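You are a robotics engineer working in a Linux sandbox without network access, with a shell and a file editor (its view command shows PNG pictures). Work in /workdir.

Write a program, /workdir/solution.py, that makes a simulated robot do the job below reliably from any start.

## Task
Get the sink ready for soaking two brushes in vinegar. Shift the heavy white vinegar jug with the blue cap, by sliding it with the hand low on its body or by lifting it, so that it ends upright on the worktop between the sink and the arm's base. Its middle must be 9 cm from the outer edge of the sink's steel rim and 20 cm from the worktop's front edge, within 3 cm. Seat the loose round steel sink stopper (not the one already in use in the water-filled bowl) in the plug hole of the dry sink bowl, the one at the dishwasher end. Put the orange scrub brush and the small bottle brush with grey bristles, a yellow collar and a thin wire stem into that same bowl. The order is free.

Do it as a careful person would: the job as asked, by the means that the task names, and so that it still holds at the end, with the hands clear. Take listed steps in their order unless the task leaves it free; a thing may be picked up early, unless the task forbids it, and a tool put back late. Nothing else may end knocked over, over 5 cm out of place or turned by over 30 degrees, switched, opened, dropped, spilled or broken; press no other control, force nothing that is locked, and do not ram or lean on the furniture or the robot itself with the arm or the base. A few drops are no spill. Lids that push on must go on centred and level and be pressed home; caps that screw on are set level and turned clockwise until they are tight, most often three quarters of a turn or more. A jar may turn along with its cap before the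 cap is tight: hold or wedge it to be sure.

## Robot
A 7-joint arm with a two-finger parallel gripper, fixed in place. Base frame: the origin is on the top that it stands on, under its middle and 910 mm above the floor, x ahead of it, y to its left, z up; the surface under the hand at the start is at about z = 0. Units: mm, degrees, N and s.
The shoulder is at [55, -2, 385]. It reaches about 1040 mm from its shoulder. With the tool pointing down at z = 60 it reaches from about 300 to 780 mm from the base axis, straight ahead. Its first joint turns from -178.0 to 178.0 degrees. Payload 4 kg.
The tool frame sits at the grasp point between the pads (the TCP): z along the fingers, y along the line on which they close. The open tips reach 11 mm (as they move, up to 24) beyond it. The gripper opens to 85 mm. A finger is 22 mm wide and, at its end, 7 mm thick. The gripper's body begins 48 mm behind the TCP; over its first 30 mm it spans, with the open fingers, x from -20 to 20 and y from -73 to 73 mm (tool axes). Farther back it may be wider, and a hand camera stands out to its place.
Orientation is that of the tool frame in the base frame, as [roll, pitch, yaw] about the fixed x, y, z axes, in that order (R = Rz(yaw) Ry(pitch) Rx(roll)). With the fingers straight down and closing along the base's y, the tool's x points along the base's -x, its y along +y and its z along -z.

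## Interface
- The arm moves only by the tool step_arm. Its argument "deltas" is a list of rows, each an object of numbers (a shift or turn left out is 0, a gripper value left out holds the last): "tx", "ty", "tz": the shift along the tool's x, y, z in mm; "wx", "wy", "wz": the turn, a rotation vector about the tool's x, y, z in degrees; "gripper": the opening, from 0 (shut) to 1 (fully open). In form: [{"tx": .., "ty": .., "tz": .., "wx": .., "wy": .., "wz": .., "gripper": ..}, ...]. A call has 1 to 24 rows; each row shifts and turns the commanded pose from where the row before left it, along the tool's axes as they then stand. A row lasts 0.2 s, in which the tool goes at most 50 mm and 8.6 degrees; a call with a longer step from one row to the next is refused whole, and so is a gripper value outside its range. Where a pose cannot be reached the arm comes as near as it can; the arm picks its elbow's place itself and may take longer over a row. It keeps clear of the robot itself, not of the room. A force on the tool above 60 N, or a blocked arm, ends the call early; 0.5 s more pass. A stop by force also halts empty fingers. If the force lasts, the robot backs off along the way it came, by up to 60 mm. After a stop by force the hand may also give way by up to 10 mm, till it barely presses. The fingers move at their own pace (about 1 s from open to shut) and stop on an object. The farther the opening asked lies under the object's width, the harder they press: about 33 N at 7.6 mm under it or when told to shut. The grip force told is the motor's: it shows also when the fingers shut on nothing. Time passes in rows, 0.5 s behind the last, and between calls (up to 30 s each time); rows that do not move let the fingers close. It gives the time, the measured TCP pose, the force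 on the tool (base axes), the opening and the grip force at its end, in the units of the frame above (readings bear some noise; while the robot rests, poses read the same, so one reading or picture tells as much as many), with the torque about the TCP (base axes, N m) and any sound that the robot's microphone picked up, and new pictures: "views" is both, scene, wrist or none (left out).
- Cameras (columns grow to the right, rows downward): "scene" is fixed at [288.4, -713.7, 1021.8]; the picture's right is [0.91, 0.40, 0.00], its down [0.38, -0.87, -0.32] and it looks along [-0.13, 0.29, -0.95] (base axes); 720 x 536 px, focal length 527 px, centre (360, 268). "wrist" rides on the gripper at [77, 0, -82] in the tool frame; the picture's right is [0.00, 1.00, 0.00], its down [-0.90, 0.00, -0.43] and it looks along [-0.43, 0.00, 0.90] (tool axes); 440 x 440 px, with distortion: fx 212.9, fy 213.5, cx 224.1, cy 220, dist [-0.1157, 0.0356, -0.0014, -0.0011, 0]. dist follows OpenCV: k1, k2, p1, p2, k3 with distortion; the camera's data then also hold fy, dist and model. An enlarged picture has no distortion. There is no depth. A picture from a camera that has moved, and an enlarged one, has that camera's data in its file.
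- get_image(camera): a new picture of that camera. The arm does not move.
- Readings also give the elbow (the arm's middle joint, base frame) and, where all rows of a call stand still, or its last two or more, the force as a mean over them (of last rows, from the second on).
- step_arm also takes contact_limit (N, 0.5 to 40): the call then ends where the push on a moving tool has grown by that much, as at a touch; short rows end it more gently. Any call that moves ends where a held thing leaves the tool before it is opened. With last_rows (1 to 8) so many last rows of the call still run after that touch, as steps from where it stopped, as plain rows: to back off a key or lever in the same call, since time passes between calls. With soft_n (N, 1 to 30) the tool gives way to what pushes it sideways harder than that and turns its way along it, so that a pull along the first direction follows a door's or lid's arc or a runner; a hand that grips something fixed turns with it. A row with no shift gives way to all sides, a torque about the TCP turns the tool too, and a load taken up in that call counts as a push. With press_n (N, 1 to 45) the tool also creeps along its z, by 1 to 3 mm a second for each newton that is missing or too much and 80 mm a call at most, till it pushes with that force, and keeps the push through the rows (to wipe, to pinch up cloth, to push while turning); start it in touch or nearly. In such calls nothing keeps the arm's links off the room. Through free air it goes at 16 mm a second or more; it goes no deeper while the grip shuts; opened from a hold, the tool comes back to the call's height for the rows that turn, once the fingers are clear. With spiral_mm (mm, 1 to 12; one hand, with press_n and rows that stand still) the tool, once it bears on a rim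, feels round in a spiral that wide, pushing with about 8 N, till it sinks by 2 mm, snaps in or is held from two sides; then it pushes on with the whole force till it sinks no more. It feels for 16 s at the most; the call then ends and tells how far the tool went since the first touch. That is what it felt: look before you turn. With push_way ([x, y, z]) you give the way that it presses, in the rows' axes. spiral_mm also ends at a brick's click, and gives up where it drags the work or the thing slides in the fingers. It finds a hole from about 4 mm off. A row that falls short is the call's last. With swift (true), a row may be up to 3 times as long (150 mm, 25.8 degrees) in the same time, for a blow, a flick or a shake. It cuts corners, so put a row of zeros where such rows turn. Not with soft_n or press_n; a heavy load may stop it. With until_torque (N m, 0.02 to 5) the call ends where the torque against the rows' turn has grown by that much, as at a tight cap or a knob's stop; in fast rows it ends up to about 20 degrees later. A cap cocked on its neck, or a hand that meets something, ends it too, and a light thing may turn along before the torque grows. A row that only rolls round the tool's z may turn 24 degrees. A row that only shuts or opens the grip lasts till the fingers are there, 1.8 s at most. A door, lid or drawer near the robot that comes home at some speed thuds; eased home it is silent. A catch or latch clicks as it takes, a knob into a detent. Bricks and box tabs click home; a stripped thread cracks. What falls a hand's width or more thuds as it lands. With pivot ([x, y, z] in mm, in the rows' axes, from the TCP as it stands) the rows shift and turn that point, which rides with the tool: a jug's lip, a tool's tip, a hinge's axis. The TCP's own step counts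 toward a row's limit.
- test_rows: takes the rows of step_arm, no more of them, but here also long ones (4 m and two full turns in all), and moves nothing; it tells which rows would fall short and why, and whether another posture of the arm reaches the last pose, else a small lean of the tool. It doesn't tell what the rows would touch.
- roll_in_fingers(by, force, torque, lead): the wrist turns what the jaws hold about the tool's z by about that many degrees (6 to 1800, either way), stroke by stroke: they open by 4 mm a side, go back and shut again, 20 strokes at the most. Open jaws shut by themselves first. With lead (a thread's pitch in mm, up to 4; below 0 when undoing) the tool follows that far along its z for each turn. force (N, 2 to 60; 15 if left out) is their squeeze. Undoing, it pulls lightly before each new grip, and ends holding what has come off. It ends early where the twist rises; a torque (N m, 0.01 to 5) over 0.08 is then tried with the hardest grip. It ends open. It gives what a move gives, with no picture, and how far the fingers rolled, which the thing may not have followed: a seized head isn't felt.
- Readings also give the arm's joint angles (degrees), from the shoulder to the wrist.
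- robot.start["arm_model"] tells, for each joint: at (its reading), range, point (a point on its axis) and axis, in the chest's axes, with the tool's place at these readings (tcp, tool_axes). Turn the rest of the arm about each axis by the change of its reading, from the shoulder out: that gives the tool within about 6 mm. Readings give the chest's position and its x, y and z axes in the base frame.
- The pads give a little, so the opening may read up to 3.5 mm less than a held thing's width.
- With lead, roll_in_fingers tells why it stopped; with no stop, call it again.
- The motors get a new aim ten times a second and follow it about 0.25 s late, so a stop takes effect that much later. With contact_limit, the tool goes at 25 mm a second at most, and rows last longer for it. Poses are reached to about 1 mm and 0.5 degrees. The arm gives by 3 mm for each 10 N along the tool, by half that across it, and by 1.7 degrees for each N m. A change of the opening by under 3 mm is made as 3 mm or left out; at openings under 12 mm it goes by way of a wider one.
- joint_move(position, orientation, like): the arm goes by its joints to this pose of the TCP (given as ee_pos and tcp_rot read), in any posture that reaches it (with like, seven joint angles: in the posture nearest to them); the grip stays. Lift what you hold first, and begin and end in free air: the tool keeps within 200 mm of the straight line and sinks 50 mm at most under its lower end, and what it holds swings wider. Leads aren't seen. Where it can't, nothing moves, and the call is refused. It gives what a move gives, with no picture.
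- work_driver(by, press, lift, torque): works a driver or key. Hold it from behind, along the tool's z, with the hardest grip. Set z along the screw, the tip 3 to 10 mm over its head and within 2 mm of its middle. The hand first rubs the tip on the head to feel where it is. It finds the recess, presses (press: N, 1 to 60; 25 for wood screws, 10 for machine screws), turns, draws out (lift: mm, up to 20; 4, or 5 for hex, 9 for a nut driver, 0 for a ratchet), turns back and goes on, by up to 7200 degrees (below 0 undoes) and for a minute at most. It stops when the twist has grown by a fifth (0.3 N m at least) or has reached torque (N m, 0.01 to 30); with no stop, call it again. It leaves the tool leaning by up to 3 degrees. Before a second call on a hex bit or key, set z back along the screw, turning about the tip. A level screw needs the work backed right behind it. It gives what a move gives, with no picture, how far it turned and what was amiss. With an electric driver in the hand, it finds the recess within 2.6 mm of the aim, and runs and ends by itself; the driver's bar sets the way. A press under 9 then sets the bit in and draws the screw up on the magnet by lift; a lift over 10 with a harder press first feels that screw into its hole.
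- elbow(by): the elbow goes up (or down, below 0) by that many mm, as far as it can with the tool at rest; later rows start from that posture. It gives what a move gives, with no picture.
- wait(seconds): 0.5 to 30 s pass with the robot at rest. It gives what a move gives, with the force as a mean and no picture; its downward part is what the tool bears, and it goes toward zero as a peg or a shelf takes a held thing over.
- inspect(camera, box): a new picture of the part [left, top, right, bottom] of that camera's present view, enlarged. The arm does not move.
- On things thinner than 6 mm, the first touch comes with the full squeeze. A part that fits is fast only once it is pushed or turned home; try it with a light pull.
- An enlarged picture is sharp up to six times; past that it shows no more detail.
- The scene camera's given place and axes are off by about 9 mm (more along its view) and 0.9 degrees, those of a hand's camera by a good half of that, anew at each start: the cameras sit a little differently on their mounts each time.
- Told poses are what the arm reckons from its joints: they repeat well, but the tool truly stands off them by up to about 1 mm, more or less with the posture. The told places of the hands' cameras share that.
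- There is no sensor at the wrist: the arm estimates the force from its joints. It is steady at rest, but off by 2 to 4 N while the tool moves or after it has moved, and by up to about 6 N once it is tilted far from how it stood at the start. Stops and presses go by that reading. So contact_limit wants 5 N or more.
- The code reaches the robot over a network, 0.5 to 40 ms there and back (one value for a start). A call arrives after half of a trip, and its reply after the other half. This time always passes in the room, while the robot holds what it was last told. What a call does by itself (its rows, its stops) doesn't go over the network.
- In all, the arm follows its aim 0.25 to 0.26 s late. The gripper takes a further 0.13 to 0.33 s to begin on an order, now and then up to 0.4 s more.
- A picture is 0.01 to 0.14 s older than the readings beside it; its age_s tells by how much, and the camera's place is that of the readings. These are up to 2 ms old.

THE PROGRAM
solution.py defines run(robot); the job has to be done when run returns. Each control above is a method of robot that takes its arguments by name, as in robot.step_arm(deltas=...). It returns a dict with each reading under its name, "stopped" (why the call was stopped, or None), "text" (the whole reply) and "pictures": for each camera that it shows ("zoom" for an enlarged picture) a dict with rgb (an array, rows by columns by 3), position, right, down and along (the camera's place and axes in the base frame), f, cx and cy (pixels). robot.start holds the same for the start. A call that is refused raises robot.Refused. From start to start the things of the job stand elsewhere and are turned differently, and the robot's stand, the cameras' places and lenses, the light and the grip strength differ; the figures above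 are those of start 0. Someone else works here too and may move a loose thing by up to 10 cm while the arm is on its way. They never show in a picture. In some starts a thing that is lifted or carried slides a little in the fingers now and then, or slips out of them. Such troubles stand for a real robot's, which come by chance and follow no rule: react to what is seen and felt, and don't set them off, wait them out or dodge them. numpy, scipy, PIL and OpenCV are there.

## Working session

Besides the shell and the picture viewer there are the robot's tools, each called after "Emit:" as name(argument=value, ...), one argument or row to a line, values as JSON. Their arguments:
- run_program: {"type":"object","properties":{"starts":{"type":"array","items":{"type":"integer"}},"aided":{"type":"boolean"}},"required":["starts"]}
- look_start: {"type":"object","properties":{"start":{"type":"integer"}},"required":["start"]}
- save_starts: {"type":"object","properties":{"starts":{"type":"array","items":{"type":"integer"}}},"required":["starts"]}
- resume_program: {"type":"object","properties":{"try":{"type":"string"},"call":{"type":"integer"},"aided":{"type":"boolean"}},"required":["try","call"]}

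Start 0 reads:
clock: 0.0
ee_pos: [-153.6, -343.4, 267.9]
tcp_rot: [-179.9, 0.1, -180.0]
ft_force: [0.0, 0.0, 0.0]
torque: [0.0, 0.0, 0.0]
grip_width: 85.3
gripper_force: 0.1
joint angles: [-72.8, 63.4, 102.8, 108.1, 119.1, -92.9, -175.3]
elbow: [159.9, -365.9, 567.9]
chest position: [-0.0, -0.2, 384.7]
chest axes: [[1.0, 0.0, 0.0], [0.0, 1.0, 0.0], [0.0, 0.0, 1.0]]
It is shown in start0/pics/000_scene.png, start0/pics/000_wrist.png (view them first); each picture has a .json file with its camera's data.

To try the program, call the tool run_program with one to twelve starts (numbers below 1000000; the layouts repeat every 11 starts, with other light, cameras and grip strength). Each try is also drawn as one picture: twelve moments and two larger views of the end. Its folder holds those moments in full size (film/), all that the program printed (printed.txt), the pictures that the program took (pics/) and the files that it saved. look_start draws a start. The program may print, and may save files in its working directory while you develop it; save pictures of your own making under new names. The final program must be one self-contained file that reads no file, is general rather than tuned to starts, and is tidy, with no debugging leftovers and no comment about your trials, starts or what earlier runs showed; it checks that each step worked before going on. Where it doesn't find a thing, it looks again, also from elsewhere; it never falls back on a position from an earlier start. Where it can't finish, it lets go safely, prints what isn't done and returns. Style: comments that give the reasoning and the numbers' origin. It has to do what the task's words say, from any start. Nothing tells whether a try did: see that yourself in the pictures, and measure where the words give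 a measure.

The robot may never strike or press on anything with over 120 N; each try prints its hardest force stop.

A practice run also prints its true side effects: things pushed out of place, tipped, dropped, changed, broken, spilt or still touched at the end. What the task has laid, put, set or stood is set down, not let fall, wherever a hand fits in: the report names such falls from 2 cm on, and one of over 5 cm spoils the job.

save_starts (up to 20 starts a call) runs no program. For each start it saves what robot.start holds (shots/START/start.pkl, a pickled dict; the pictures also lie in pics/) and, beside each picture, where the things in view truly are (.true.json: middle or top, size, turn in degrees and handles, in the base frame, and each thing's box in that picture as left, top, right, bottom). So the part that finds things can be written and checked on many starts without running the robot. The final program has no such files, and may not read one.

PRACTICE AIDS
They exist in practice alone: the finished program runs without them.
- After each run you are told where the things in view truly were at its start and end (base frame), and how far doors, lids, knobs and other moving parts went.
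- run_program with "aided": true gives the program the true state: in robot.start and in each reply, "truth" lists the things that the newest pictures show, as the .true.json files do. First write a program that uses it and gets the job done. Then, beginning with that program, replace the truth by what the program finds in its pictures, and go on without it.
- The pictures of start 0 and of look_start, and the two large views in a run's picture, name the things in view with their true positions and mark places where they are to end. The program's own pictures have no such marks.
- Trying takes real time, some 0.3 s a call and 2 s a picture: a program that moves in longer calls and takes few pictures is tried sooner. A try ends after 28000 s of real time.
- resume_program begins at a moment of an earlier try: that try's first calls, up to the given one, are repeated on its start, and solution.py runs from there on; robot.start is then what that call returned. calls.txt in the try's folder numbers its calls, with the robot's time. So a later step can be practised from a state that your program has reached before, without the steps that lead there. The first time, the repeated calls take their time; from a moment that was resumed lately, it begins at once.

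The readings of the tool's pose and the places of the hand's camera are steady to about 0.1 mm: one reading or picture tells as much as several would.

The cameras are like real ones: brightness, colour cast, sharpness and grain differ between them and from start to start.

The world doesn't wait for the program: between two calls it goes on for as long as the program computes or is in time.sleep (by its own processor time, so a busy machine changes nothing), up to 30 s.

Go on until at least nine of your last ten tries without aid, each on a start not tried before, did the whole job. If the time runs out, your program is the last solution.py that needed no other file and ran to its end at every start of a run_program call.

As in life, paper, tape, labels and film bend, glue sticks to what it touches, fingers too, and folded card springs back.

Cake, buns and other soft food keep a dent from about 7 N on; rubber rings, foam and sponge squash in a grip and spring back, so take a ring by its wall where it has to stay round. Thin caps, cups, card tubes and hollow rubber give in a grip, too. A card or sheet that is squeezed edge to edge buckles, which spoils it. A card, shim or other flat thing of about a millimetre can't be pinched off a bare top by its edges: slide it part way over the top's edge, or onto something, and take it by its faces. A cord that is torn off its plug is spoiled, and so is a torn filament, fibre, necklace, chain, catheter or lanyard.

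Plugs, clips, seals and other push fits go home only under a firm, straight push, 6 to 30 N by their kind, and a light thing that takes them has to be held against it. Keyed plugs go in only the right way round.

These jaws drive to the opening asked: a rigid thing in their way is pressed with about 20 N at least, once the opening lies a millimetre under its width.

```bash
cd /workdir; ls -laR . | head -50; cat start0/pics/*.json; nproc; python3 -V
```

```text
.:
total 16
drwxr-xr-x  4 agent agent 4096 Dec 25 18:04 .
drwxr-xr-x 22 root  root  4096 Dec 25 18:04 ..
drwxr-xr-x  2 agent agent 4096 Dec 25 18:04 pics
drwxr-xr-x  3 agent agent 4096 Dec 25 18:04 start0

./pics:
total 8
drwxr-xr-x 2 agent agent 4096 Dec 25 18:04 .
drwxr-xr-x 4 agent agent 4096 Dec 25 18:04 ..

./start0:
total 12
drwxr-xr-x 3 agent agent 4096 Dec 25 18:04 .
drwxr-xr-x 4 agent agent 4096 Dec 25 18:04 ..
drwxr-xr-x 2 agent agent 4096 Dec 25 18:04 pics

./start0/pics:
total 1116
drwxr-xr-x 2 agent agent   4096 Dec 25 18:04 .
drwxr-xr-x 3 agent agent   4096 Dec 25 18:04 ..
-rw-r--r-- 1 agent agent    195 Jan  1  1970 000_scene.json
-rw-r--r-- 1 agent agent 759467 Jan  1  1970 000_scene.png
-rw-r--r-- 1 agent agent    272 Jan  1  1970 000_wrist.json
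-rw-r--r-- 1 agent agent 362633 Jan  1  1970 000_wrist.png
{"position": [288.4, -713.7, 1021.8], "right": [0.9144, 0.4049, 0.0], "down": [0.3839, -0.8668, -0.3182], "along": [-0.1288, 0.2909, -0.948], "f": 526.6, "cx": 360.0, "cy": 268.0, "age_s": 0.051}{"position": [-231.2, -342.9, 349.2], "right": [0.002, 1.0, -0.0018], "down": [0.903, -0.001, 0.4298], "along": [0.4298, -0.0024, -0.903], "f": 212.9, "cx": 224.1, "cy": 220.0, "fy": 213.5, "dist": [-0.1157, 0.0356, -0.0014, -0.0011, 0], "model": "radial", "age_s": 0.036}2
Python 3.13.15
```

View /workdir/start0/pics/000_scene.png

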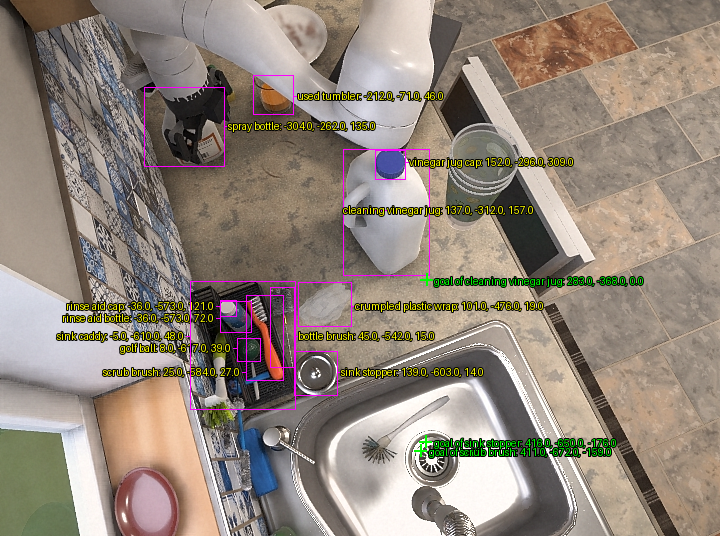

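View /workdir/start0/pics/000_wrist.png

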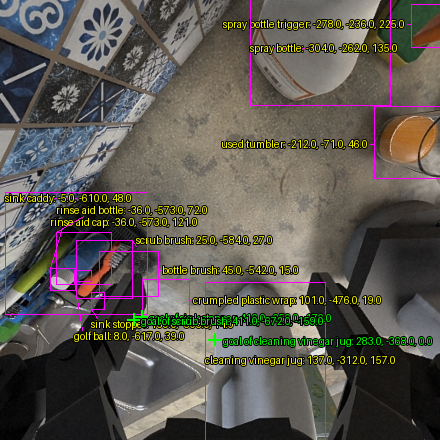

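Emit:
save_starts(
  starts=[0,1,2,3,4,5,6,7,8,9,10,11,12,13,14,15,16,17,18,19],
)

```text
shots/0: start.pkl, pics/000_scene.true.json, pics/000_wrist.true.json
shots/1: start.pkl, pics/000_scene.true.json, pics/000_wrist.true.json
shots/2: start.pkl, pics/000_scene.true.json, pics/000_wrist.true.json
shots/3: start.pkl, pics/000_scene.true.json, pics/000_wrist.true.json
shots/4: start.pkl, pics/000_scene.true.json, pics/000_wrist.true.json
shots/5: start.pkl, pics/000_scene.true.json, pics/000_wrist.true.json
shots/6: start.pkl, pics/000_scene.true.json, pics/000_wrist.true.json
shots/7: start.pkl, pics/000_scene.true.json, pics/000_wrist.true.json
shots/8: start.pkl, pics/000_scene.true.json, pics/000_wrist.true.json
shots/9: start.pkl, pics/000_scene.true.json, pics/000_wrist.true.json
shots/10: start.pkl, pics/000_scene.true.json, pics/000_wrist.true.json
shots/11: start.pkl, pics/000_scene.true.json, pics/000_wrist.true.json
shots/12: start.pkl, pics/000_scene.true.json, pics/000_wrist.true.json
shots/13: start.pkl, pics/000_scene.true.json, pics/000_wrist.true.json
shots/14: start.pkl, pics/000_scene.true.json, pics/000_wrist.true.json
shots/15: start.pkl, pics/000_scene.true.json, pics/000_wrist.true.json
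shots/16: start.pkl, pics/000_scene.true.json, pics/000_wrist.true.json
shots/17: start.pkl, pics/000_scene.true.json, pics/000_wrist.true.json
shots/18: start.pkl, pics/000_scene.true.json, pics/000_wrist.true.json
shots/19: start.pkl, pics/000_scene.true.json, pics/000_wrist.true.json
```

Emit:
look_start(
  start=1,
)

```text
clock: 0.0
ee_pos: [-158.1, -431.7, 380.9]
tcp_rot: [-179.8, 0.1, 180.0]
ft_force: [0.0, 0.0, 0.0]
torque: [0.0, 0.0, 0.0]
grip_width: 85.1
gripper_force: 0.1
joint angles: [-100.3, 25.9, 26.6, 79.6, -11.8, 77.0, -52.9]
elbow: [20.9, -183.1, 762.1]
chest position: [-0.0, 0.1, 384.8]
chest axes: [[1.0, 0.0, 0.0], [0.0, 1.0, 0.0], [0.0, 0.0, 1.0]]
pictures: runs/002_start1/pics/000_scene.png, runs/002_start1/pics/000_wrist.png
```

```bash
cd /workdir; ls shots/0 shots/0/pics; cat shots/0/pics/000_scene.true.json; echo; cat shots/0/pics/000_wrist.true.json; python3 -c "
import pickle
s=pickle.load(open('shots/0/start.pkl','rb'))
for k,v in s.items():
    if k=='pictures':
        for c,p in v.items(): print(c,{a:(b if a!='rgb' else b.shape) for a,b in p.items()})
    else: print(k,':',v)
"
```

```text
shots/0:
pics
start.pkl

shots/0/pics:
000_scene.json
000_scene.png
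000_scene.true.json
000_wrist.json
000_wrist.png
000_wrist.true.json
{"time_s": 0.0, "things": [{"name": "cleaning vinegar jug", "centre": [137.0, -312.0, 157.0], "size": [139.0, 152.0, 314.0], "yaw": -123.0, "tilt": 0, "foot_top_z": [0.0, 314.0], "handles": [[107.0, -359.0, 220.0]], "box": [343, 149, 429, 275]}, {"name": "sink-side worktop", "top": [293.0, -364.0, 0.0], "size": [140.0, 280.0], "yaw": 135.0}, {"name": "sink stopper", "centre": [139.0, -603.0, 14.0], "size": [82.0, 82.0, 28.0], "yaw": 135.0, "tilt": 0, "foot_top_z": [0.0, 28.0], "handles": [[139.0, -603.0, 25.0]], "box": [294, 351, 337, 395]}, {"name": "right plug hole", "top": [416.0, -650.0, -176.0], "size": [24.0, 24.0], "yaw": 135.0}, {"name": "bottle brush", "centre": [45.0, -542.0, 15.0], "size": [174.0, 35.0, 35.0], "yaw": 126.0, "tilt": 0, "foot_top_z": [-2.0, 33.0], "box": [270, 287, 294, 367]}, {"name": "right sink bowl", "top": [411.0, -672.0, -159.0], "size": [260.0, 300.0], "yaw": 135.0}, {"name": "scrub brush", "centre": [25.0, -584.0, 27.0], "size": [167.0, 27.0, 18.0], "yaw": 135.0, "tilt": 5, "foot_top_z": [16.0, 38.0], "box": [246, 295, 283, 380]}, {"name": "spray bottle trigger", "centre": [-278.0, -236.0, 225.0], "handles": [[-273.0, -231.0, 220.0]], "moves": "turns", "axis": [-0.71, 0.71, 0.0], "pivot": [-281.0, -239.0, 248.0], "now": -0.0, "shut_open": [0.0, 20.0]}, {"name": "spray bottle", "centre": [-304.0, -262.0, 135.0], "size": [111.0, 58.0, 270.0], "yaw": -135.0, "tilt": 0, "foot_top_z": [0.0, 270.0], "box": [144, 87, 224, 166]}, {"name": "rinse aid cap", "centre": [-36.0, -573.0, 121.0], "size": [25.0, 24.0, 18.0], "yaw": 135.0, "tilt": 0, "foot_top_z": [112.0, 130.0], "box": [220, 300, 236, 316]}, {"name": "vinegar jug cap", "centre": [152.0, -296.0, 309.0], "size": [46.0, 45.0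, 17.0], "yaw": -123.0, "tilt": 0, "foot_top_z": [300.0, 317.0], "box": [375, 150, 405, 179]}, {"name": "rinse aid bottle", "centre": [-36.0, -573.0, 72.0], "size": [41.0, 41.0, 107.0], "yaw": 135.0, "tilt": 0, "foot_top_z": [18.0, 125.0], "box": [220, 301, 251, 332]}, {"name": "used tumbler", "centre": [-212.0, -71.0, 46.0], "size": [80.0, 78.0, 92.0], "yaw": 135.0, "tilt": 0, "foot_top_z": [0.0, 92.0], "box": [253, 75, 293, 114]}, {"name": "crumpled plastic wrap", "centre": [101.0, -476.0, 19.0], "corners": [[63.0, -513.0, 5.0], [96.0, -522.0, 18.0], [140.0, -441.0, 24.0], [107.0, -424.0, 19.0]], "top_z": 43.0, "box": [298, 282, 351, 326]}, {"name": "golf ball", "centre": [8.0, -617.0, 39.0], "size": [43.0, 43.0, 43.0], "yaw": 135.0, "tilt": 0, "foot_top_z": [18.0, 61.0], "box": [237, 338, 260, 361]}, {"name": "sink caddy", "centre": [-5.0, -610.0, 48.0], "size": [225.0, 117.0, 88.0], "yaw": 135.0, "tilt": 0, "foot_top_z": [4.0, 92.0], "box": [190, 281, 295, 409]}]}
{"time_s": 0.0, "things": [{"name": "cleaning vinegar jug", "centre": [137.0, -312.0, 157.0], "size": [139.0, 152.0, 314.0], "yaw": -123.0, "tilt": 0, "foot_top_z": [0.0, 314.0], "handles": [[107.0, -359.0, 220.0]], "box": [205, 282, 325, 444]}, {"name": "sink-side worktop", "top": [293.0, -364.0, 0.0], "size": [140.0, 280.0], "yaw": 135.0}, {"name": "sink stopper", "centre": [139.0, -603.0, 14.0], "size": [82.0, 82.0, 28.0], "yaw": 135.0, "tilt": 0, "foot_top_z": [0.0, 28.0], "handles": [[139.0, -603.0, 25.0]], "box": [91, 292, 104, 309]}, {"name": "right plug hole", "top": [416.0, -650.0, -176.0], "size": [24.0, 24.0], "yaw": 135.0}, {"name": "bottle brush", "centre": [45.0, -542.0, 15.0], "size": [174.0, 35.0, 35.0], "yaw": 126.0, "tilt": 0, "foot_top_z": [-2.0, 33.0], "box": [99, 251, 158, 296]}, {"name":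 "right sink bowl", "top": [411.0, -672.0, -159.0], "size": [260.0, 300.0], "yaw": 135.0}, {"name": "scrub brush", "centre": [25.0, -584.0, 27.0], "size": [167.0, 27.0, 18.0], "yaw": 135.0, "tilt": 5, "foot_top_z": [16.0, 38.0], "box": [76, 240, 132, 298]}, {"name": "spray bottle trigger", "centre": [-278.0, -236.0, 225.0], "handles": [[-273.0, -231.0, 220.0]], "moves": "turns", "axis": [-0.71, 0.71, 0.0], "pivot": [-281.0, -239.0, 248.0], "now": -0.0, "shut_open": [0.0, 20.0], "box": [411, 4, 456, 47]}, {"name": "spray bottle", "centre": [-304.0, -262.0, 135.0], "size": [111.0, 58.0, 270.0], "yaw": -135.0, "tilt": 0, "foot_top_z": [0.0, 270.0], "box": [250, -8, 390, 105]}, {"name": "rinse aid cap", "centre": [-36.0, -573.0, 121.0], "size": [25.0, 24.0, 18.0], "yaw": 135.0, "tilt": 0, "foot_top_z": [112.0, 130.0], "box": [50, 268, 75, 290]}, {"name": "vinegar jug cap", "centre": [152.0, -296.0, 309.0], "size": [46.0, 45.0, 17.0], "yaw": -123.0, "tilt": 0, "foot_top_z": [300.0, 317.0]}, {"name": "rinse aid bottle", "centre": [-36.0, -573.0, 72.0], "size": [41.0, 41.0, 107.0], "yaw": 135.0, "tilt": 0, "foot_top_z": [18.0, 125.0], "box": [56, 232, 111, 284]}, {"name": "used tumbler", "centre": [-212.0, -71.0, 46.0], "size": [80.0, 78.0, 92.0], "yaw": 135.0, "tilt": 0, "foot_top_z": [0.0, 92.0], "box": [374, 106, 449, 178]}, {"name": "crumpled plastic wrap", "centre": [101.0, -476.0, 19.0], "corners": [[63.0, -513.0, 5.0], [96.0, -522.0, 18.0], [140.0, -441.0, 24.0], [107.0, -424.0, 19.0]], "top_z": 43.0, "box": [142, 279, 189, 317]}, {"name": "golf ball", "centre": [8.0, -617.0, 39.0], "size": [43.0, 43.0, 43.0], "yaw": 135.0, "tilt": 0, "foot_top_z": [18.0, 61.0], "box": [74, 270, 91, 281]}, {"name": "sink caddy", "centre": [-5.0, -610.0, 48.0], "size": [225.0, 117.0, 88.0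], "yaw": 135.0, "tilt": 0, "foot_top_z": [4.0, 92.0], "box": [5, 192, 147, 314]}]}stopped : None
text : clock: 0.0
ee_pos: [-153.6, -343.4, 267.9]
tcp_rot: [-179.9, 0.1, -180.0]
ft_force: [0.0, 0.0, 0.0]
torque: [0.0, 0.0, 0.0]
grip_width: 85.3
gripper_force: 0.1
joint angles: [-72.8, 63.4, 102.8, 108.1, 119.1, -92.9, -175.3]
elbow: [159.9, -365.9, 567.9]
chest position: [-0.0, -0.2, 384.7]
chest axes: [[1.0, 0.0, 0.0], [0.0, 1.0, 0.0], [0.0, 0.0, 1.0]]
clock : 0.0
ee_pos : [-153.6, -343.4, 267.9]
tcp_rot : [-179.9, 0.1, -180.0]
ft_force : [0.0, 0.0, 0.0]
torque : [0.0, 0.0, 0.0]
grip_width : 85.3
gripper_force : 0.1
joint angles : [-72.8, 63.4, 102.8, 108.1, 119.1, -92.9, -175.3]
elbow : [159.9, -365.9, 567.9]
chest position : [-0.0, -0.2, 384.7]
chest axes : [[1.0, 0.0, 0.0], [0.0, 1.0, 0.0], [0.0, 0.0, 1.0]]
scene {'position': array([ 288.4, -713.7, 1021.8]), 'right': array([0.9144, 0.4049, 0.    ]), 'down': array([ 0.3839, -0.8668, -0.3182]), 'along': array([-0.1288,  0.2909, -0.948 ]), 'f': 526.6, 'cx': 360.0, 'cy': 268.0, 'age_s': 0.051, 'rgb': (536, 720, 3)}
wrist {'position': array([-231.2, -342.9,  349.2]), 'right': array([ 0.002 ,  1.    , -0.0018]), 'down': array([ 0.903 , -0.001 ,  0.4298]), 'along': array([ 0.4298, -0.0024, -0.903 ]), 'f': 212.9, 'cx': 224.1, 'cy': 220.0, 'fy': 213.5, 'dist': array([-0.1157,  0.0356, -0.0014, -0.0011,  0.    ]), 'model': 'radial', 'age_s': 0.036, 'rgb': (440, 440, 3)}
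arm_model : {'at': [-72.79, 63.42, 102.83, 108.13, 119.13, -92.91, -175.34], 'range': [[-175.0, 175.0], [-126.0, 126.0], [-175.0, 175.0], [2.0, 145.0], [-175.0, 175.0], [-117.0, 117.0], [-175.0, 175.0]], 'point': [[60.0, 0.0, -128.3], [54.9, -1.6, 0.0], [104.5, -183.2, 94.2], [159.6, -366.0, 182.8], [-48.4, -352.0, 187.5], [-153.8, -343.2, 192.7], [-153.6, -343.2, 25.3]], 'axis': [[0.0, 0.0, 1.0], [0.9552, 0.2959, 0.0], [-0.2646, 0.8543, -0.4475], [-0.083, -0.4825, -0.872], [0.9954, -0.0819, -0.0495], [0.0819, 0.9966, -0.001], [-0.0012, 0.0011, 1.0]], 'slides': [False, False, False, False, False, False, False], 'tcp': [-153.5, -343.3, -116.8], 'tool_axes': [[-1.0, 0.0007, -0.0012], [0.0007, 1.0, -0.0011], [0.0012, -0.0011, -1.0]]}
```

View /workdir/runs/002_start1/pics/000_scene.png

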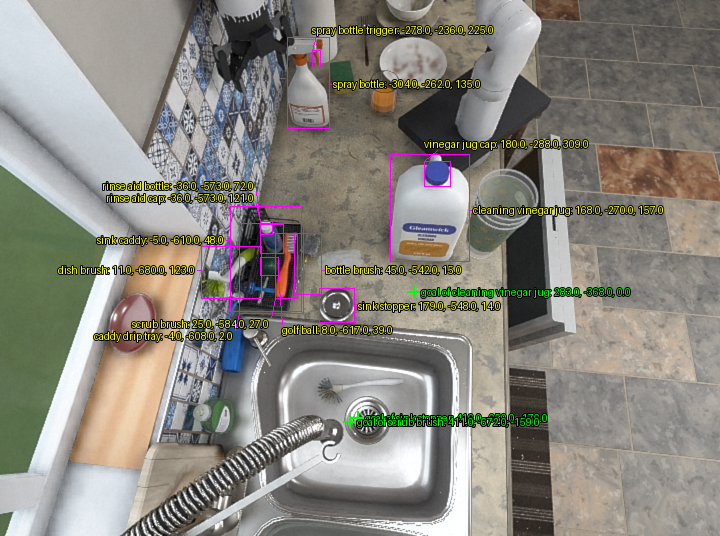

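```bash
cd /workdir; cat > tab.py <<'E'
import json,pickle,sys,collections
rows=collections.defaultdict(list)
for i in range(20):
    s=pickle.load(open(f'shots/{i}/start.pkl','rb'))
    p=s['pictures']['scene']
    print(i,s['ee_pos'],s['tcp_rot'],s['joint angles'],p['position'],p['along'],p['right'],p['f'],p['rgb'].shape, s['chest position'])
    seen={}
    for c in('scene','wrist'):
        for t in json.load(open(f'shots/{i}/pics/000_{c}.true.json'))['things']:
            seen[t['name']]=t
    for n,t in seen.items(): rows[n].append((i,t.get('centre',t.get('top')),t.get('yaw'),t.get('tilt'),t.get('size'),t.get('handles')))
for n,r in rows.items():
    print(n)
    last=None
    for x in r:
        if x[1:]!=last: print('   ',x)
        last=x[1:]
E
python3 tab.py
python3 - <<'E'
from PIL import Image
for k in range(3):
    im=Image.new('RGB',(1440,1072))
    for j in range(4):
        im.paste(Image.open(f'/workdir/shots/{4*k+j}/pics/000_scene.png'),((j%2)*720,(j//2)*536))
    im.save(f'/workdir/pics/m{k}.png')
E
```

```text
0 [-153.6, -343.4, 267.9] [-179.9, 0.1, -180.0] [-72.8, 63.4, 102.8, 108.1, 119.1, -92.9, -175.3] [ 288.4 -713.7 1021.8] [-0.1288  0.2909 -0.948 ] [0.9144 0.4049 0.    ] 526.6 (536, 720, 3) [-0.0, -0.2, 384.7]
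1 [-158.1, -431.7, 380.9] [-179.8, 0.1, 180.0] [-100.3, 25.9, 26.6, 79.6, -11.8, 77.0, -52.9] [ 465.7 -681.8 1000.7] [-0.2877  0.2331 -0.9289] [0.6295 0.777  0.    ] 435.6 (536, 720, 3) [-0.0, 0.1, 384.8]
2 [500.9, -210.7, 316.4] [180.0, 0.0, 180.0] [-5.2, 30.6, 32.5, 86.3, -17.2, 68.0, -139.4] [ 411.7 -542.3 1025.4] [-0.2813  0.0942 -0.955 ] [0.3177 0.9482 0.    ] 408.8 (536, 720, 3) [0.0, 0.0, 384.7]
3 [465.5, -227.9, 331.7] [180.0, -0.1, 180.0] [-11.6, 26.0, 26.9, 89.3, -12.3, 67.8, -139.2] [ 555.8 -640.6  971.6] [-0.3484  0.1924 -0.9174] [0.4834 0.8754 0.    ] 440.4 (536, 720, 3) [0.0, 0.0, 384.8]
4 [347.7, -417.6, 324.9] [-180.0, 0.0, -179.9] [-53.3, 30.5, 3.8, 80.6, -2.1, 69.0, -122.7] [ 246.7 -743.2 1376.3] [-0.0293  0.3056 -0.9517] [0.9954 0.0955 0.    ] 736.3 (536, 720, 3) [-0.0, 0.0, 384.7]
5 [226.5, -442.4, 309.2] [-179.9, 0.0, -180.0] [-68.0, 27.0, 2.2, 89.6, -1.1, 63.3, -109.5] [ 680.1 -543.3 1325.8] [-0.3203  0.1134 -0.9405] [0.3338 0.9426 0.    ] 637.3 (536, 720, 3) [0.0, -0.1, 384.8]
6 [-142.5, -437.2, 304.1] [-180.0, 0.0, 180.0] [-107.5, 28.5, 11.5, 88.5, -6.1, 63.6, -59.7] [ 326.6 -125.1  997.1] [-0.2072 -0.3493 -0.9138] [-0.8601  0.5102  0.    ] 663.6 (536, 720, 3) [-0.1, -0.1, 384.8]
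7 [-149.6, -344.9, 295.2] [180.0, 0.0, 179.9] [-85.8, 24.8, 49.5, 105.4, 158.3, -59.8, 143.8] [ 224.3 -605.7 1041.8] [-0.0897  0.2465 -0.965 ] [0.9397 0.3419 0.    ] 492.3 (536, 720, 3) [-0.1, 0.0, 384.9]
8 [59.6, -466.7, 330.8] [180.0, 0.0, 179.9] [-87.6, 25.0, 3.9, 88.6, -1.8, 66.5, -88.3] [ 381.1 -485.9 1039. ] [-0.16    0.1629 -0.9736] [0.7134 0.7008 0.    ] 435.4 (536, 720, 3) [0.1, 0.0, 384.9]
9 [156.8, -432.2, 389.2] [-180.0, 0.0, -180.0] [-74.4, 19.3, 4.4, 86.0, -1.5, 74.7, -101.1] [ 339.1 -457.5 1046.7] [-0.0748  0.1306 -0.9886] [0.8677 0.4971 0.    ] 459.5 (536, 720, 3) [-0.1, -0.0, 384.9]
10 [126.4, -469.0, 321.0] [-179.9, -0.1, -179.9] [-79.6, 26.4, 3.6, 88.3, -1.7, 65.3, -96.3] [ 277.8 -562.2 1045.4] [-0.1217  0.1414 -0.9824] [0.758  0.6523 0.    ] 457.1 (536, 720, 3) [0.1, 0.0, 384.7]
11 [41.5, -458.1, 362.7] [-179.9, -0.1, -180.0] [-89.8, 22.4, 3.8, 86.5, -1.5, 71.1, -86.1] [ 428.2 -603.5 1026.7] [-0.2386  0.1718 -0.9558] [0.5843 0.8116 0.    ] 451.5 (536, 720, 3) [-0.0, -0.0, 384.8]
12 [181.7, -386.3, 337.4] [180.0, 0.0, -180.0] [-69.6, 17.0, 4.1, 99.5, -1.3, 63.6, -106.0] [ 546.4 -522.  1000. ] [-0.3052  0.1973 -0.9316] [0.5429 0.8398 0.    ] 416.3 (536, 720, 3) [-0.1, 0.1, 384.8]
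13 [466.1, -319.0, 299.2] [180.0, 0.0, -180.0] [-30.4, 33.2, 13.1, 81.5, -7.8, 66.2, -135.5] [ 197.2 -546.6 1047.2] [ 0.0026  0.2436 -0.9699] [ 0.9999 -0.0105  0.    ] 551.9 (536, 720, 3) [0.2, 0.0, 384.7]
14 [-25.7, -459.0, 381.2] [180.0, 0.0, 180.0] [-98.9, 22.8, 2.7, 82.3, -1.1, 74.9, -78.3] [ 445.3 -457.8 1025.8] [-0.2431  0.1235 -0.9621] [0.4529 0.8916 0.    ] 423.6 (536, 720, 3) [-0.0, 0.2, 384.8]
15 [-50.5, -456.8, 329.9] [-180.0, 0.0, 180.0] [-99.7, 25.5, 6.1, 88.0, -2.9, 66.7, -73.6] [ 220.3 -377.2 1054. ] [-0.1109 -0.0059 -0.9938] [-0.0531  0.9986  0.    ] 499.1 (536, 720, 3) [0.1, 0.3, 384.8]
16 [2.2, -456.0, 333.5] [180.0, 0.0, -180.0] [-94.4, 24.0, 4.3, 89.7, -1.9, 66.3, -80.9] [ 312.3 -382.  1051.5] [-0.0995 -0.0361 -0.9944] [-0.3406  0.9402  0.    ] 555.8 (536, 720, 3) [0.0, -0.0, 384.6]
17 [3.4, -471.9, 369.1] [-180.0, 0.0, 179.9] [-94.1, 24.3, 4.4, 82.3, -1.9, 73.5, -81.4] [ 220.3 -598.8 1051.6] [-0.0342  0.2801 -0.9594] [0.9926 0.1213 0.    ] 534.5 (536, 720, 3) [0.3, -0.2, 384.8]
18 [210.1, -408.9, 325.8] [180.0, 0.0, 180.0] [-67.2, 21.5, 3.9, 95.2, -1.6, 63.5, -108.5] [ 350.5 -676.4 1021.4] [-0.1695  0.2105 -0.9628] [0.779 0.627 0.   ] 515.5 (536, 720, 3) [0.0, -0.2, 384.8]
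19 [-119.4, -416.9, 377.7] [180.0, 0.0, -180.0] [-110.9, 21.2, 3.7, 85.4, -1.4, 73.4, -65.3] [ 326.  -343.1 1037.4] [-0.1992 -0.0086 -0.9799] [-0.0432  0.9991  0.    ] 483.2 (536, 720, 3) [-0.2, 0.0, 384.7]
cleaning vinegar jug
    (0, [137.0, -312.0, 157.0], -123.0, 0, [139.0, 152.0, 314.0], [[107.0, -359.0, 220.0]])
    (1, [168.0, -270.0, 157.0], 136.0, 0, [139.0, 152.0, 314.0], [[128.0, -231.0, 220.0]])
    (3, [169.0, -321.0, 157.0], 31.0, 0, [139.0, 152.0, 314.0], [[217.0, -292.0, 220.0]])
    (4, [135.0, -292.0, 157.0], 130.0, 0, [139.0, 152.0, 314.0], [[99.0, -249.0, 220.0]])
    (5, [146.0, -312.0, 157.0], 24.0, 0, [139.0, 152.0, 314.0], [[197.0, -289.0, 220.0]])
    (6, [148.0, -310.0, 157.0], -44.0, 0, [139.0, 152.0, 314.0], [[188.0, -348.0, 220.0]])
    (7, [131.0, -311.0, 157.0], 138.0, 0, [139.0, 152.0, 314.0], [[90.0, -274.0, 220.0]])
    (8, [154.0, -299.0, 157.0], 133.0, 0, [139.0, 152.0, 314.0], [[116.0, -259.0, 220.0]])
    (9, [150.0, -321.0, 157.0], -129.0, 0, [139.0, 152.0, 314.0], [[115.0, -364.0, 220.0]])
    (10, [151.0, -314.0, 157.0], -146.0, 0, [139.0, 152.0, 314.0], [[105.0, -345.0, 220.0]])
    (11, [137.0, -312.0, 157.0], -123.0, 0, [139.0, 152.0, 314.0], [[107.0, -359.0, 220.0]])
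    (12, [168.0, -270.0, 157.0], 136.0, 0, [139.0, 152.0, 314.0], [[128.0, -231.0, 220.0]])
    (14, [169.0, -321.0, 157.0], 31.0, 0, [139.0, 152.0, 314.0], [[217.0, -292.0, 220.0]])
    (15, [135.0, -292.0, 157.0], 130.0, 0, [139.0, 152.0, 314.0], [[99.0, -249.0, 220.0]])
    (16, [146.0, -312.0, 157.0], 24.0, 0, [139.0, 152.0, 314.0], [[197.0, -289.0, 220.0]])
    (17, [148.0, -310.0, 157.0], -44.0, 0, [139.0, 152.0, 314.0], [[188.0, -348.0, 220.0]])
    (18, [131.0, -311.0, 157.0], 138.0, 0, [139.0, 152.0, 314.0], [[90.0, -274.0, 220.0]])
    (19, [154.0, -299.0, 157.0], 133.0, 0, [139.0, 152.0, 314.0], [[116.0, -259.0, 220.0]])
sink-side worktop
    (0, [293.0, -364.0, 0.0], 135.0, None, [140.0, 280.0], None)
sink stopper
    (0, [139.0, -603.0, 14.0], 135.0, 0, [82.0, 82.0, 28.0], [[139.0, -603.0, 25.0]])
    (1, [179.0, -548.0, 14.0], -39.0, 0, [82.0, 82.0, 28.0], [[179.0, -548.0, 25.0]])
    (2, [201.0, -530.0, 14.0], -153.0, 0, [82.0, 82.0, 28.0], [[201.0, -530.0, 25.0]])
    (3, [139.0, -603.0, 14.0], 135.0, 0, [82.0, 82.0, 28.0], [[139.0, -603.0, 25.0]])
    (4, [194.0, -522.0, 14.0], 37.0, 0, [82.0, 82.0, 28.0], [[194.0, -522.0, 25.0]])
    (5, [174.0, -543.0, 14.0], -38.0, 0, [82.0, 82.0, 28.0], [[174.0, -543.0, 25.0]])
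    (6, [187.0, -531.0, 14.0], 81.0, 0, [82.0, 82.0, 28.0], [[187.0, -531.0, 25.0]])
    (7, [139.0, -603.0, 14.0], 135.0, 0, [82.0, 82.0, 28.0], [[139.0, -603.0, 25.0]])
    (9, [194.0, -534.0, 14.0], 28.0, 0, [82.0, 82.0, 28.0], [[194.0, -534.0, 25.0]])
    (10, [139.0, -603.0, 14.0], 135.0, 0, [82.0, 82.0, 28.0], [[139.0, -603.0, 25.0]])
    (12, [179.0, -548.0, 14.0], -39.0, 0, [82.0, 82.0, 28.0], [[179.0, -548.0, 25.0]])
    (13, [201.0, -530.0, 14.0], -153.0, 0, [82.0, 82.0, 28.0], [[201.0, -530.0, 25.0]])
    (14, [139.0, -603.0, 14.0], 135.0, 0, [82.0, 82.0, 28.0], [[139.0, -603.0, 25.0]])
    (15, [194.0, -522.0, 14.0], 37.0, 0, [82.0, 82.0, 28.0], [[194.0, -522.0, 25.0]])
    (16, [174.0, -543.0, 14.0], -38.0, 0, [82.0, 82.0, 28.0], [[174.0, -543.0, 25.0]])
    (17, [187.0, -531.0, 14.0], 81.0, 0, [82.0, 82.0, 28.0], [[187.0, -531.0, 25.0]])
    (18, [139.0, -603.0, 14.0], 135.0, 0, [82.0, 82.0, 28.0], [[139.0, -603.0, 25.0]])
right plug hole
    (0, [416.0, -650.0, -176.0], 135.0, None, [24.0, 24.0], None)
bottle brush
    (0, [45.0, -542.0, 15.0], 126.0, 0, [174.0, 35.0, 35.0], None)
right sink bowl
    (0, [411.0, -672.0, -159.0], 135.0, None, [260.0, 300.0], None)
scrub brush
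    (0, [25.0, -584.0, 27.0], 135.0, 5, [167.0, 27.0, 18.0], None)
spray bottle trigger
    (0, [-278.0, -236.0, 225.0], None, None, None, [[-273.0, -231.0, 220.0]])
spray bottle
    (0, [-304.0, -262.0, 135.0], -135.0, 0, [111.0, 58.0, 270.0], None)
rinse aid cap
    (0, [-36.0, -573.0, 121.0], 135.0, 0, [25.0, 24.0, 18.0], None)
vinegar jug cap
    (0, [152.0, -296.0, 309.0], -123.0, 0, [46.0, 45.0, 17.0], None)
    (1, [180.0, -288.0, 309.0], 136.0, 0, [46.0, 45.0, 17.0], None)
    (3, [149.0, -328.0, 309.0], 31.0, 0, [46.0, 45.0, 17.0], None)
    (4, [145.0, -311.0, 309.0], 130.0, 0, [46.0, 45.0, 17.0], None)
    (5, [125.0, -317.0, 309.0], 24.0, 0, [46.0, 45.0, 17.0], None)
    (6, [135.0, -292.0, 309.0], -44.0, 0, [46.0, 45.0, 17.0], None)
    (7, [144.0, -328.0, 309.0], 138.0, 0, [46.0, 45.0, 17.0], None)
    (8, [165.0, -318.0, 309.0], 133.0, 0, [46.0, 45.0, 17.0], None)
    (9, [166.0, -307.0, 309.0], -129.0, 0, [46.0, 45.0, 17.0], None)
    (10, [171.0, -305.0, 309.0], -146.0, 0, [46.0, 45.0, 17.0], None)
    (11, [152.0, -296.0, 309.0], -123.0, 0, [46.0, 45.0, 17.0], None)
    (12, [180.0, -288.0, 309.0], 136.0, 0, [46.0, 45.0, 17.0], None)
    (14, [149.0, -328.0, 309.0], 31.0, 0, [46.0, 45.0, 17.0], None)
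    (15, [145.0, -311.0, 309.0], 130.0, 0, [46.0, 45.0, 17.0], None)
    (16, [125.0, -317.0, 309.0], 24.0, 0, [46.0, 45.0, 17.0], None)
    (17, [135.0, -292.0, 309.0], -44.0, 0, [46.0, 45.0, 17.0], None)
    (18, [144.0, -328.0, 309.0], 138.0, 0, [46.0, 45.0, 17.0], None)
    (19, [165.0, -318.0, 309.0], 133.0, 0, [46.0, 45.0, 17.0], None)
rinse aid bottle
    (0, [-36.0, -573.0, 72.0], 135.0, 0, [41.0, 41.0, 107.0], None)
used tumbler
    (0, [-212.0, -71.0, 46.0], 135.0, 0, [80.0, 78.0, 92.0], None)
crumpled plastic wrap
    (0, [101.0, -476.0, 19.0], None, None, None, None)
golf ball
    (0, [8.0, -617.0, 39.0], 135.0, 0, [43.0, 43.0, 43.0], None)
sink caddy
    (0, [-5.0, -610.0, 48.0], 135.0, 0, [225.0, 117.0, 88.0], None)
dish brush
    (1, [11.0, -680.0, 123.0], -45.0, 90, [298.0, 63.0, 30.0], None)
caddy drip tray
    (1, [-4.0, -608.0, 2.0], 135.0, 0, [232.0, 122.0, 5.0], None)
big plastic cup
    (2, [280.0, -175.0, 103.0], 135.0, 0, [113.0, 113.0, 205.0], None)
pull-down spray head
    (4, [401.0, -726.0, 198.0], None, None, None, [[401.0, -726.0, 184.0]])
straw brush
    (8, [33.0, -721.0, 89.0], -47.0, 89, [219.0, 7.0, 7.0], None)
spout brush
    (8, [69.0, -731.0, 106.0], -47.0, 85, [293.0, 26.0, 12.0], None)
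```

View /workdir/pics/m0.png

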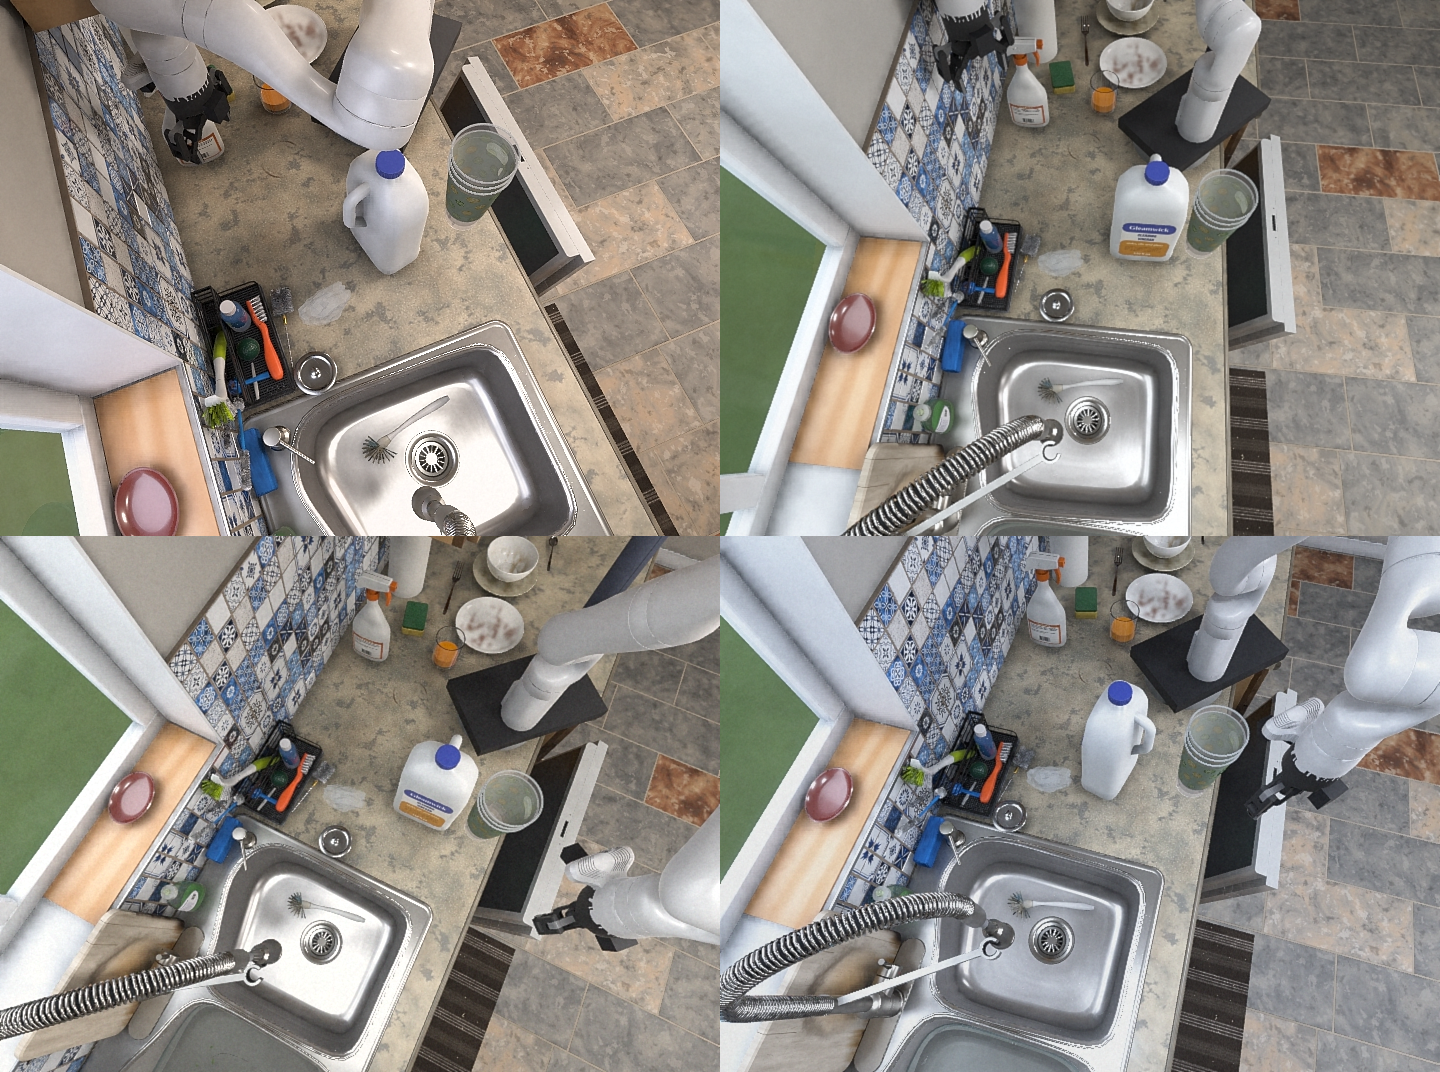

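View /workdir/pics/m1.png

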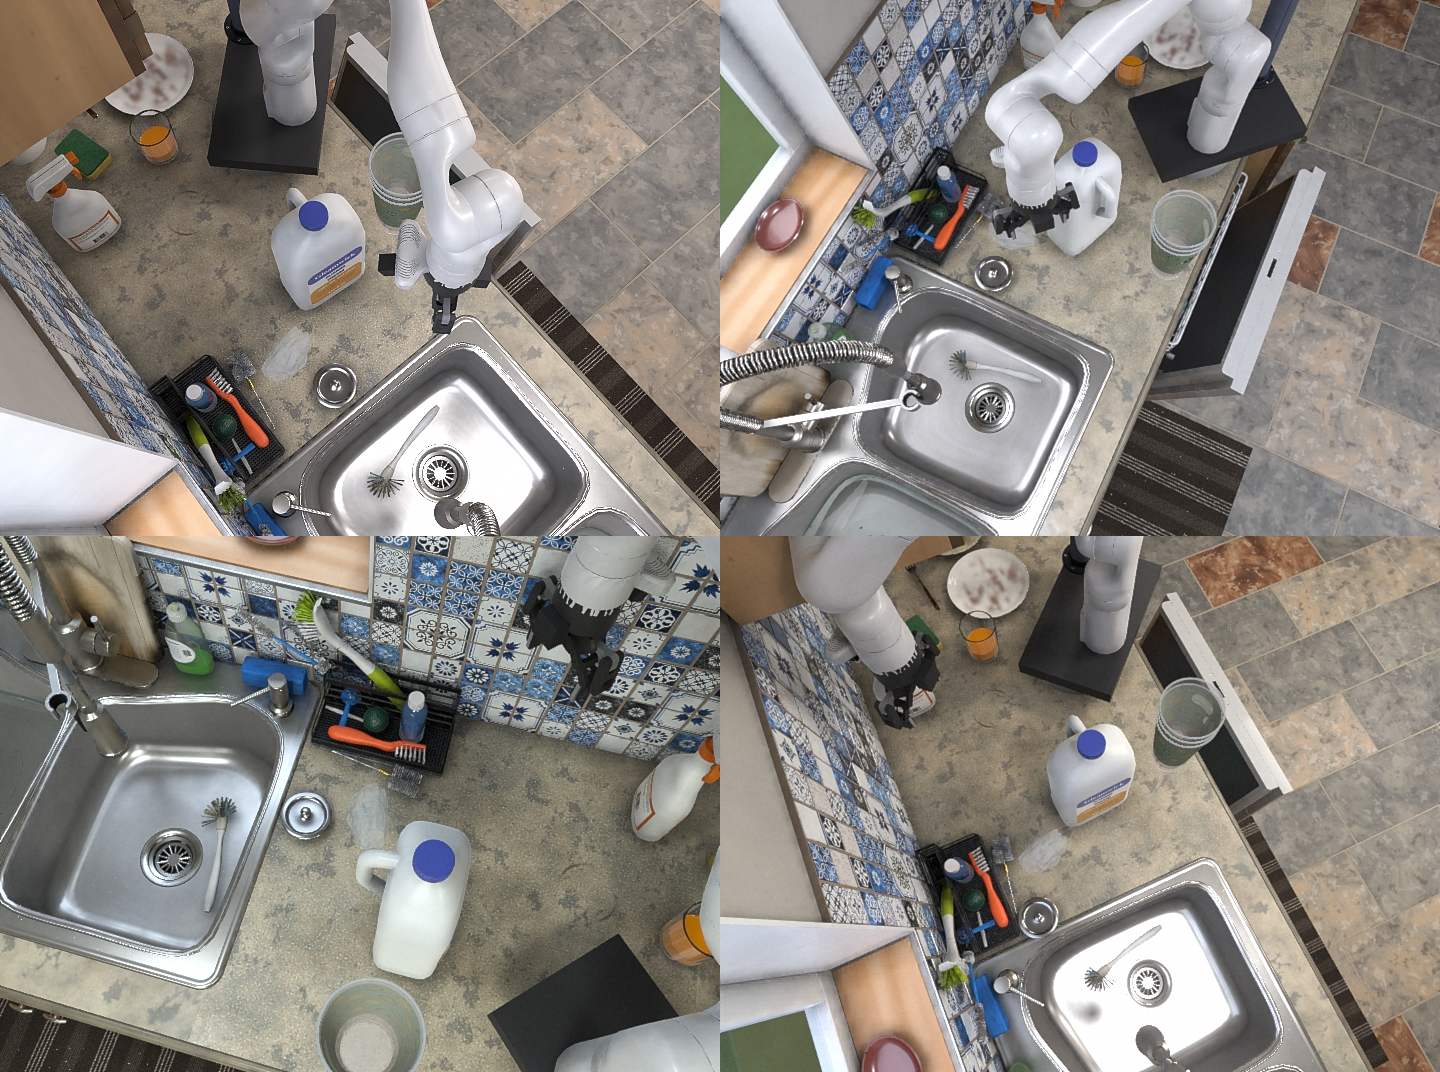

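View /workdir/pics/m2.png

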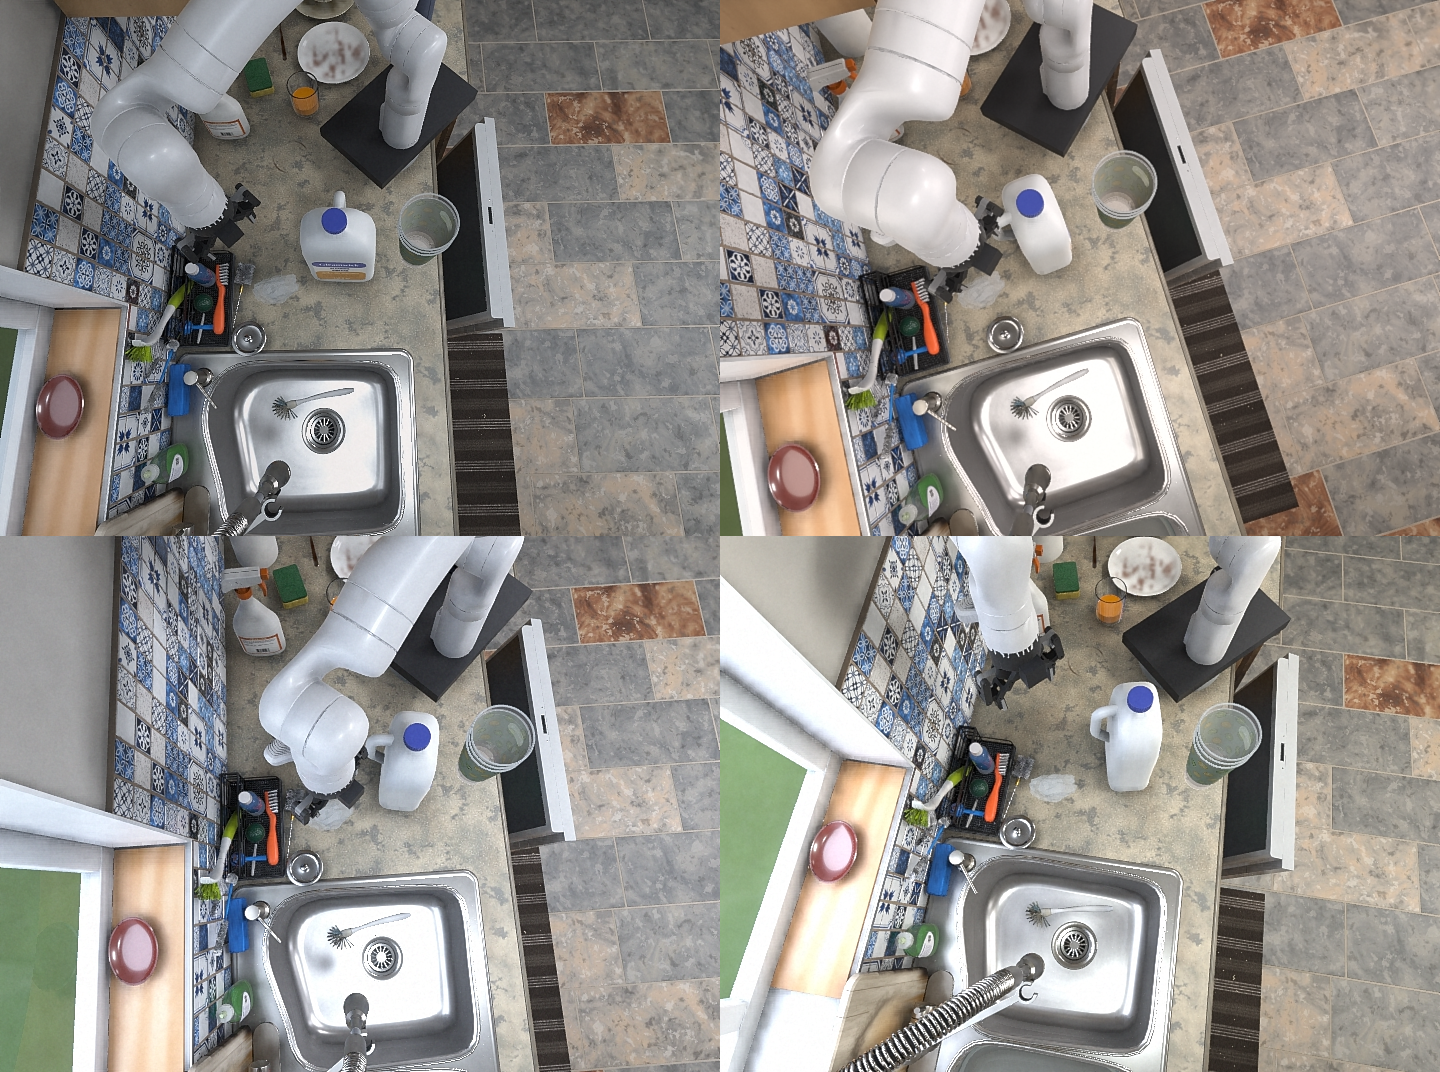

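```bash
cd /workdir; cat > solution.py <<'E'
import numpy as np
def run(robot):
    s=robot.start
    p=s['pictures']['scene']
    def proj(P):
        d=np.array(P,float)-p['position']
        return p['cx']+p['f']*(d@p['right'])/(d@p['along']), p['cy']+p['f']*(d@p['down'])/(d@p['along'])
    def zoom(P,h):
        x,y=proj(P)
        x=min(max(x,h*1.34),720-h*1.34); y=min(max(y,h),536-h)
        r=robot.inspect(camera='scene',box=[int(x-h*1.34),int(y-h),int(x+h*1.34),int(y+h)])
        z=r['pictures']['zoom']
        print(r['text']); print({k:(v if k!='rgb' else v.shape) for k,v in z.items()})
    zoom(np.array(s['ee_pos'])+[0,0,90],90)
    zoom([40,-580,20],70)
    zoom([416,-650,-170],45)
    zoom([150,-310,220],80)
    r=robot.inspect(camera='wrist',box=[0,0,440,440]); z=r['pictures']['zoom']
    print({k:(v if k!='rgb' else v.shape) for k,v in z.items()})
    r=robot.test_rows(deltas=[{'tz':-100}]); print(r)
    import os; print(os.getcwd(), os.listdir('.'))
E
```

```text
(no output)
```

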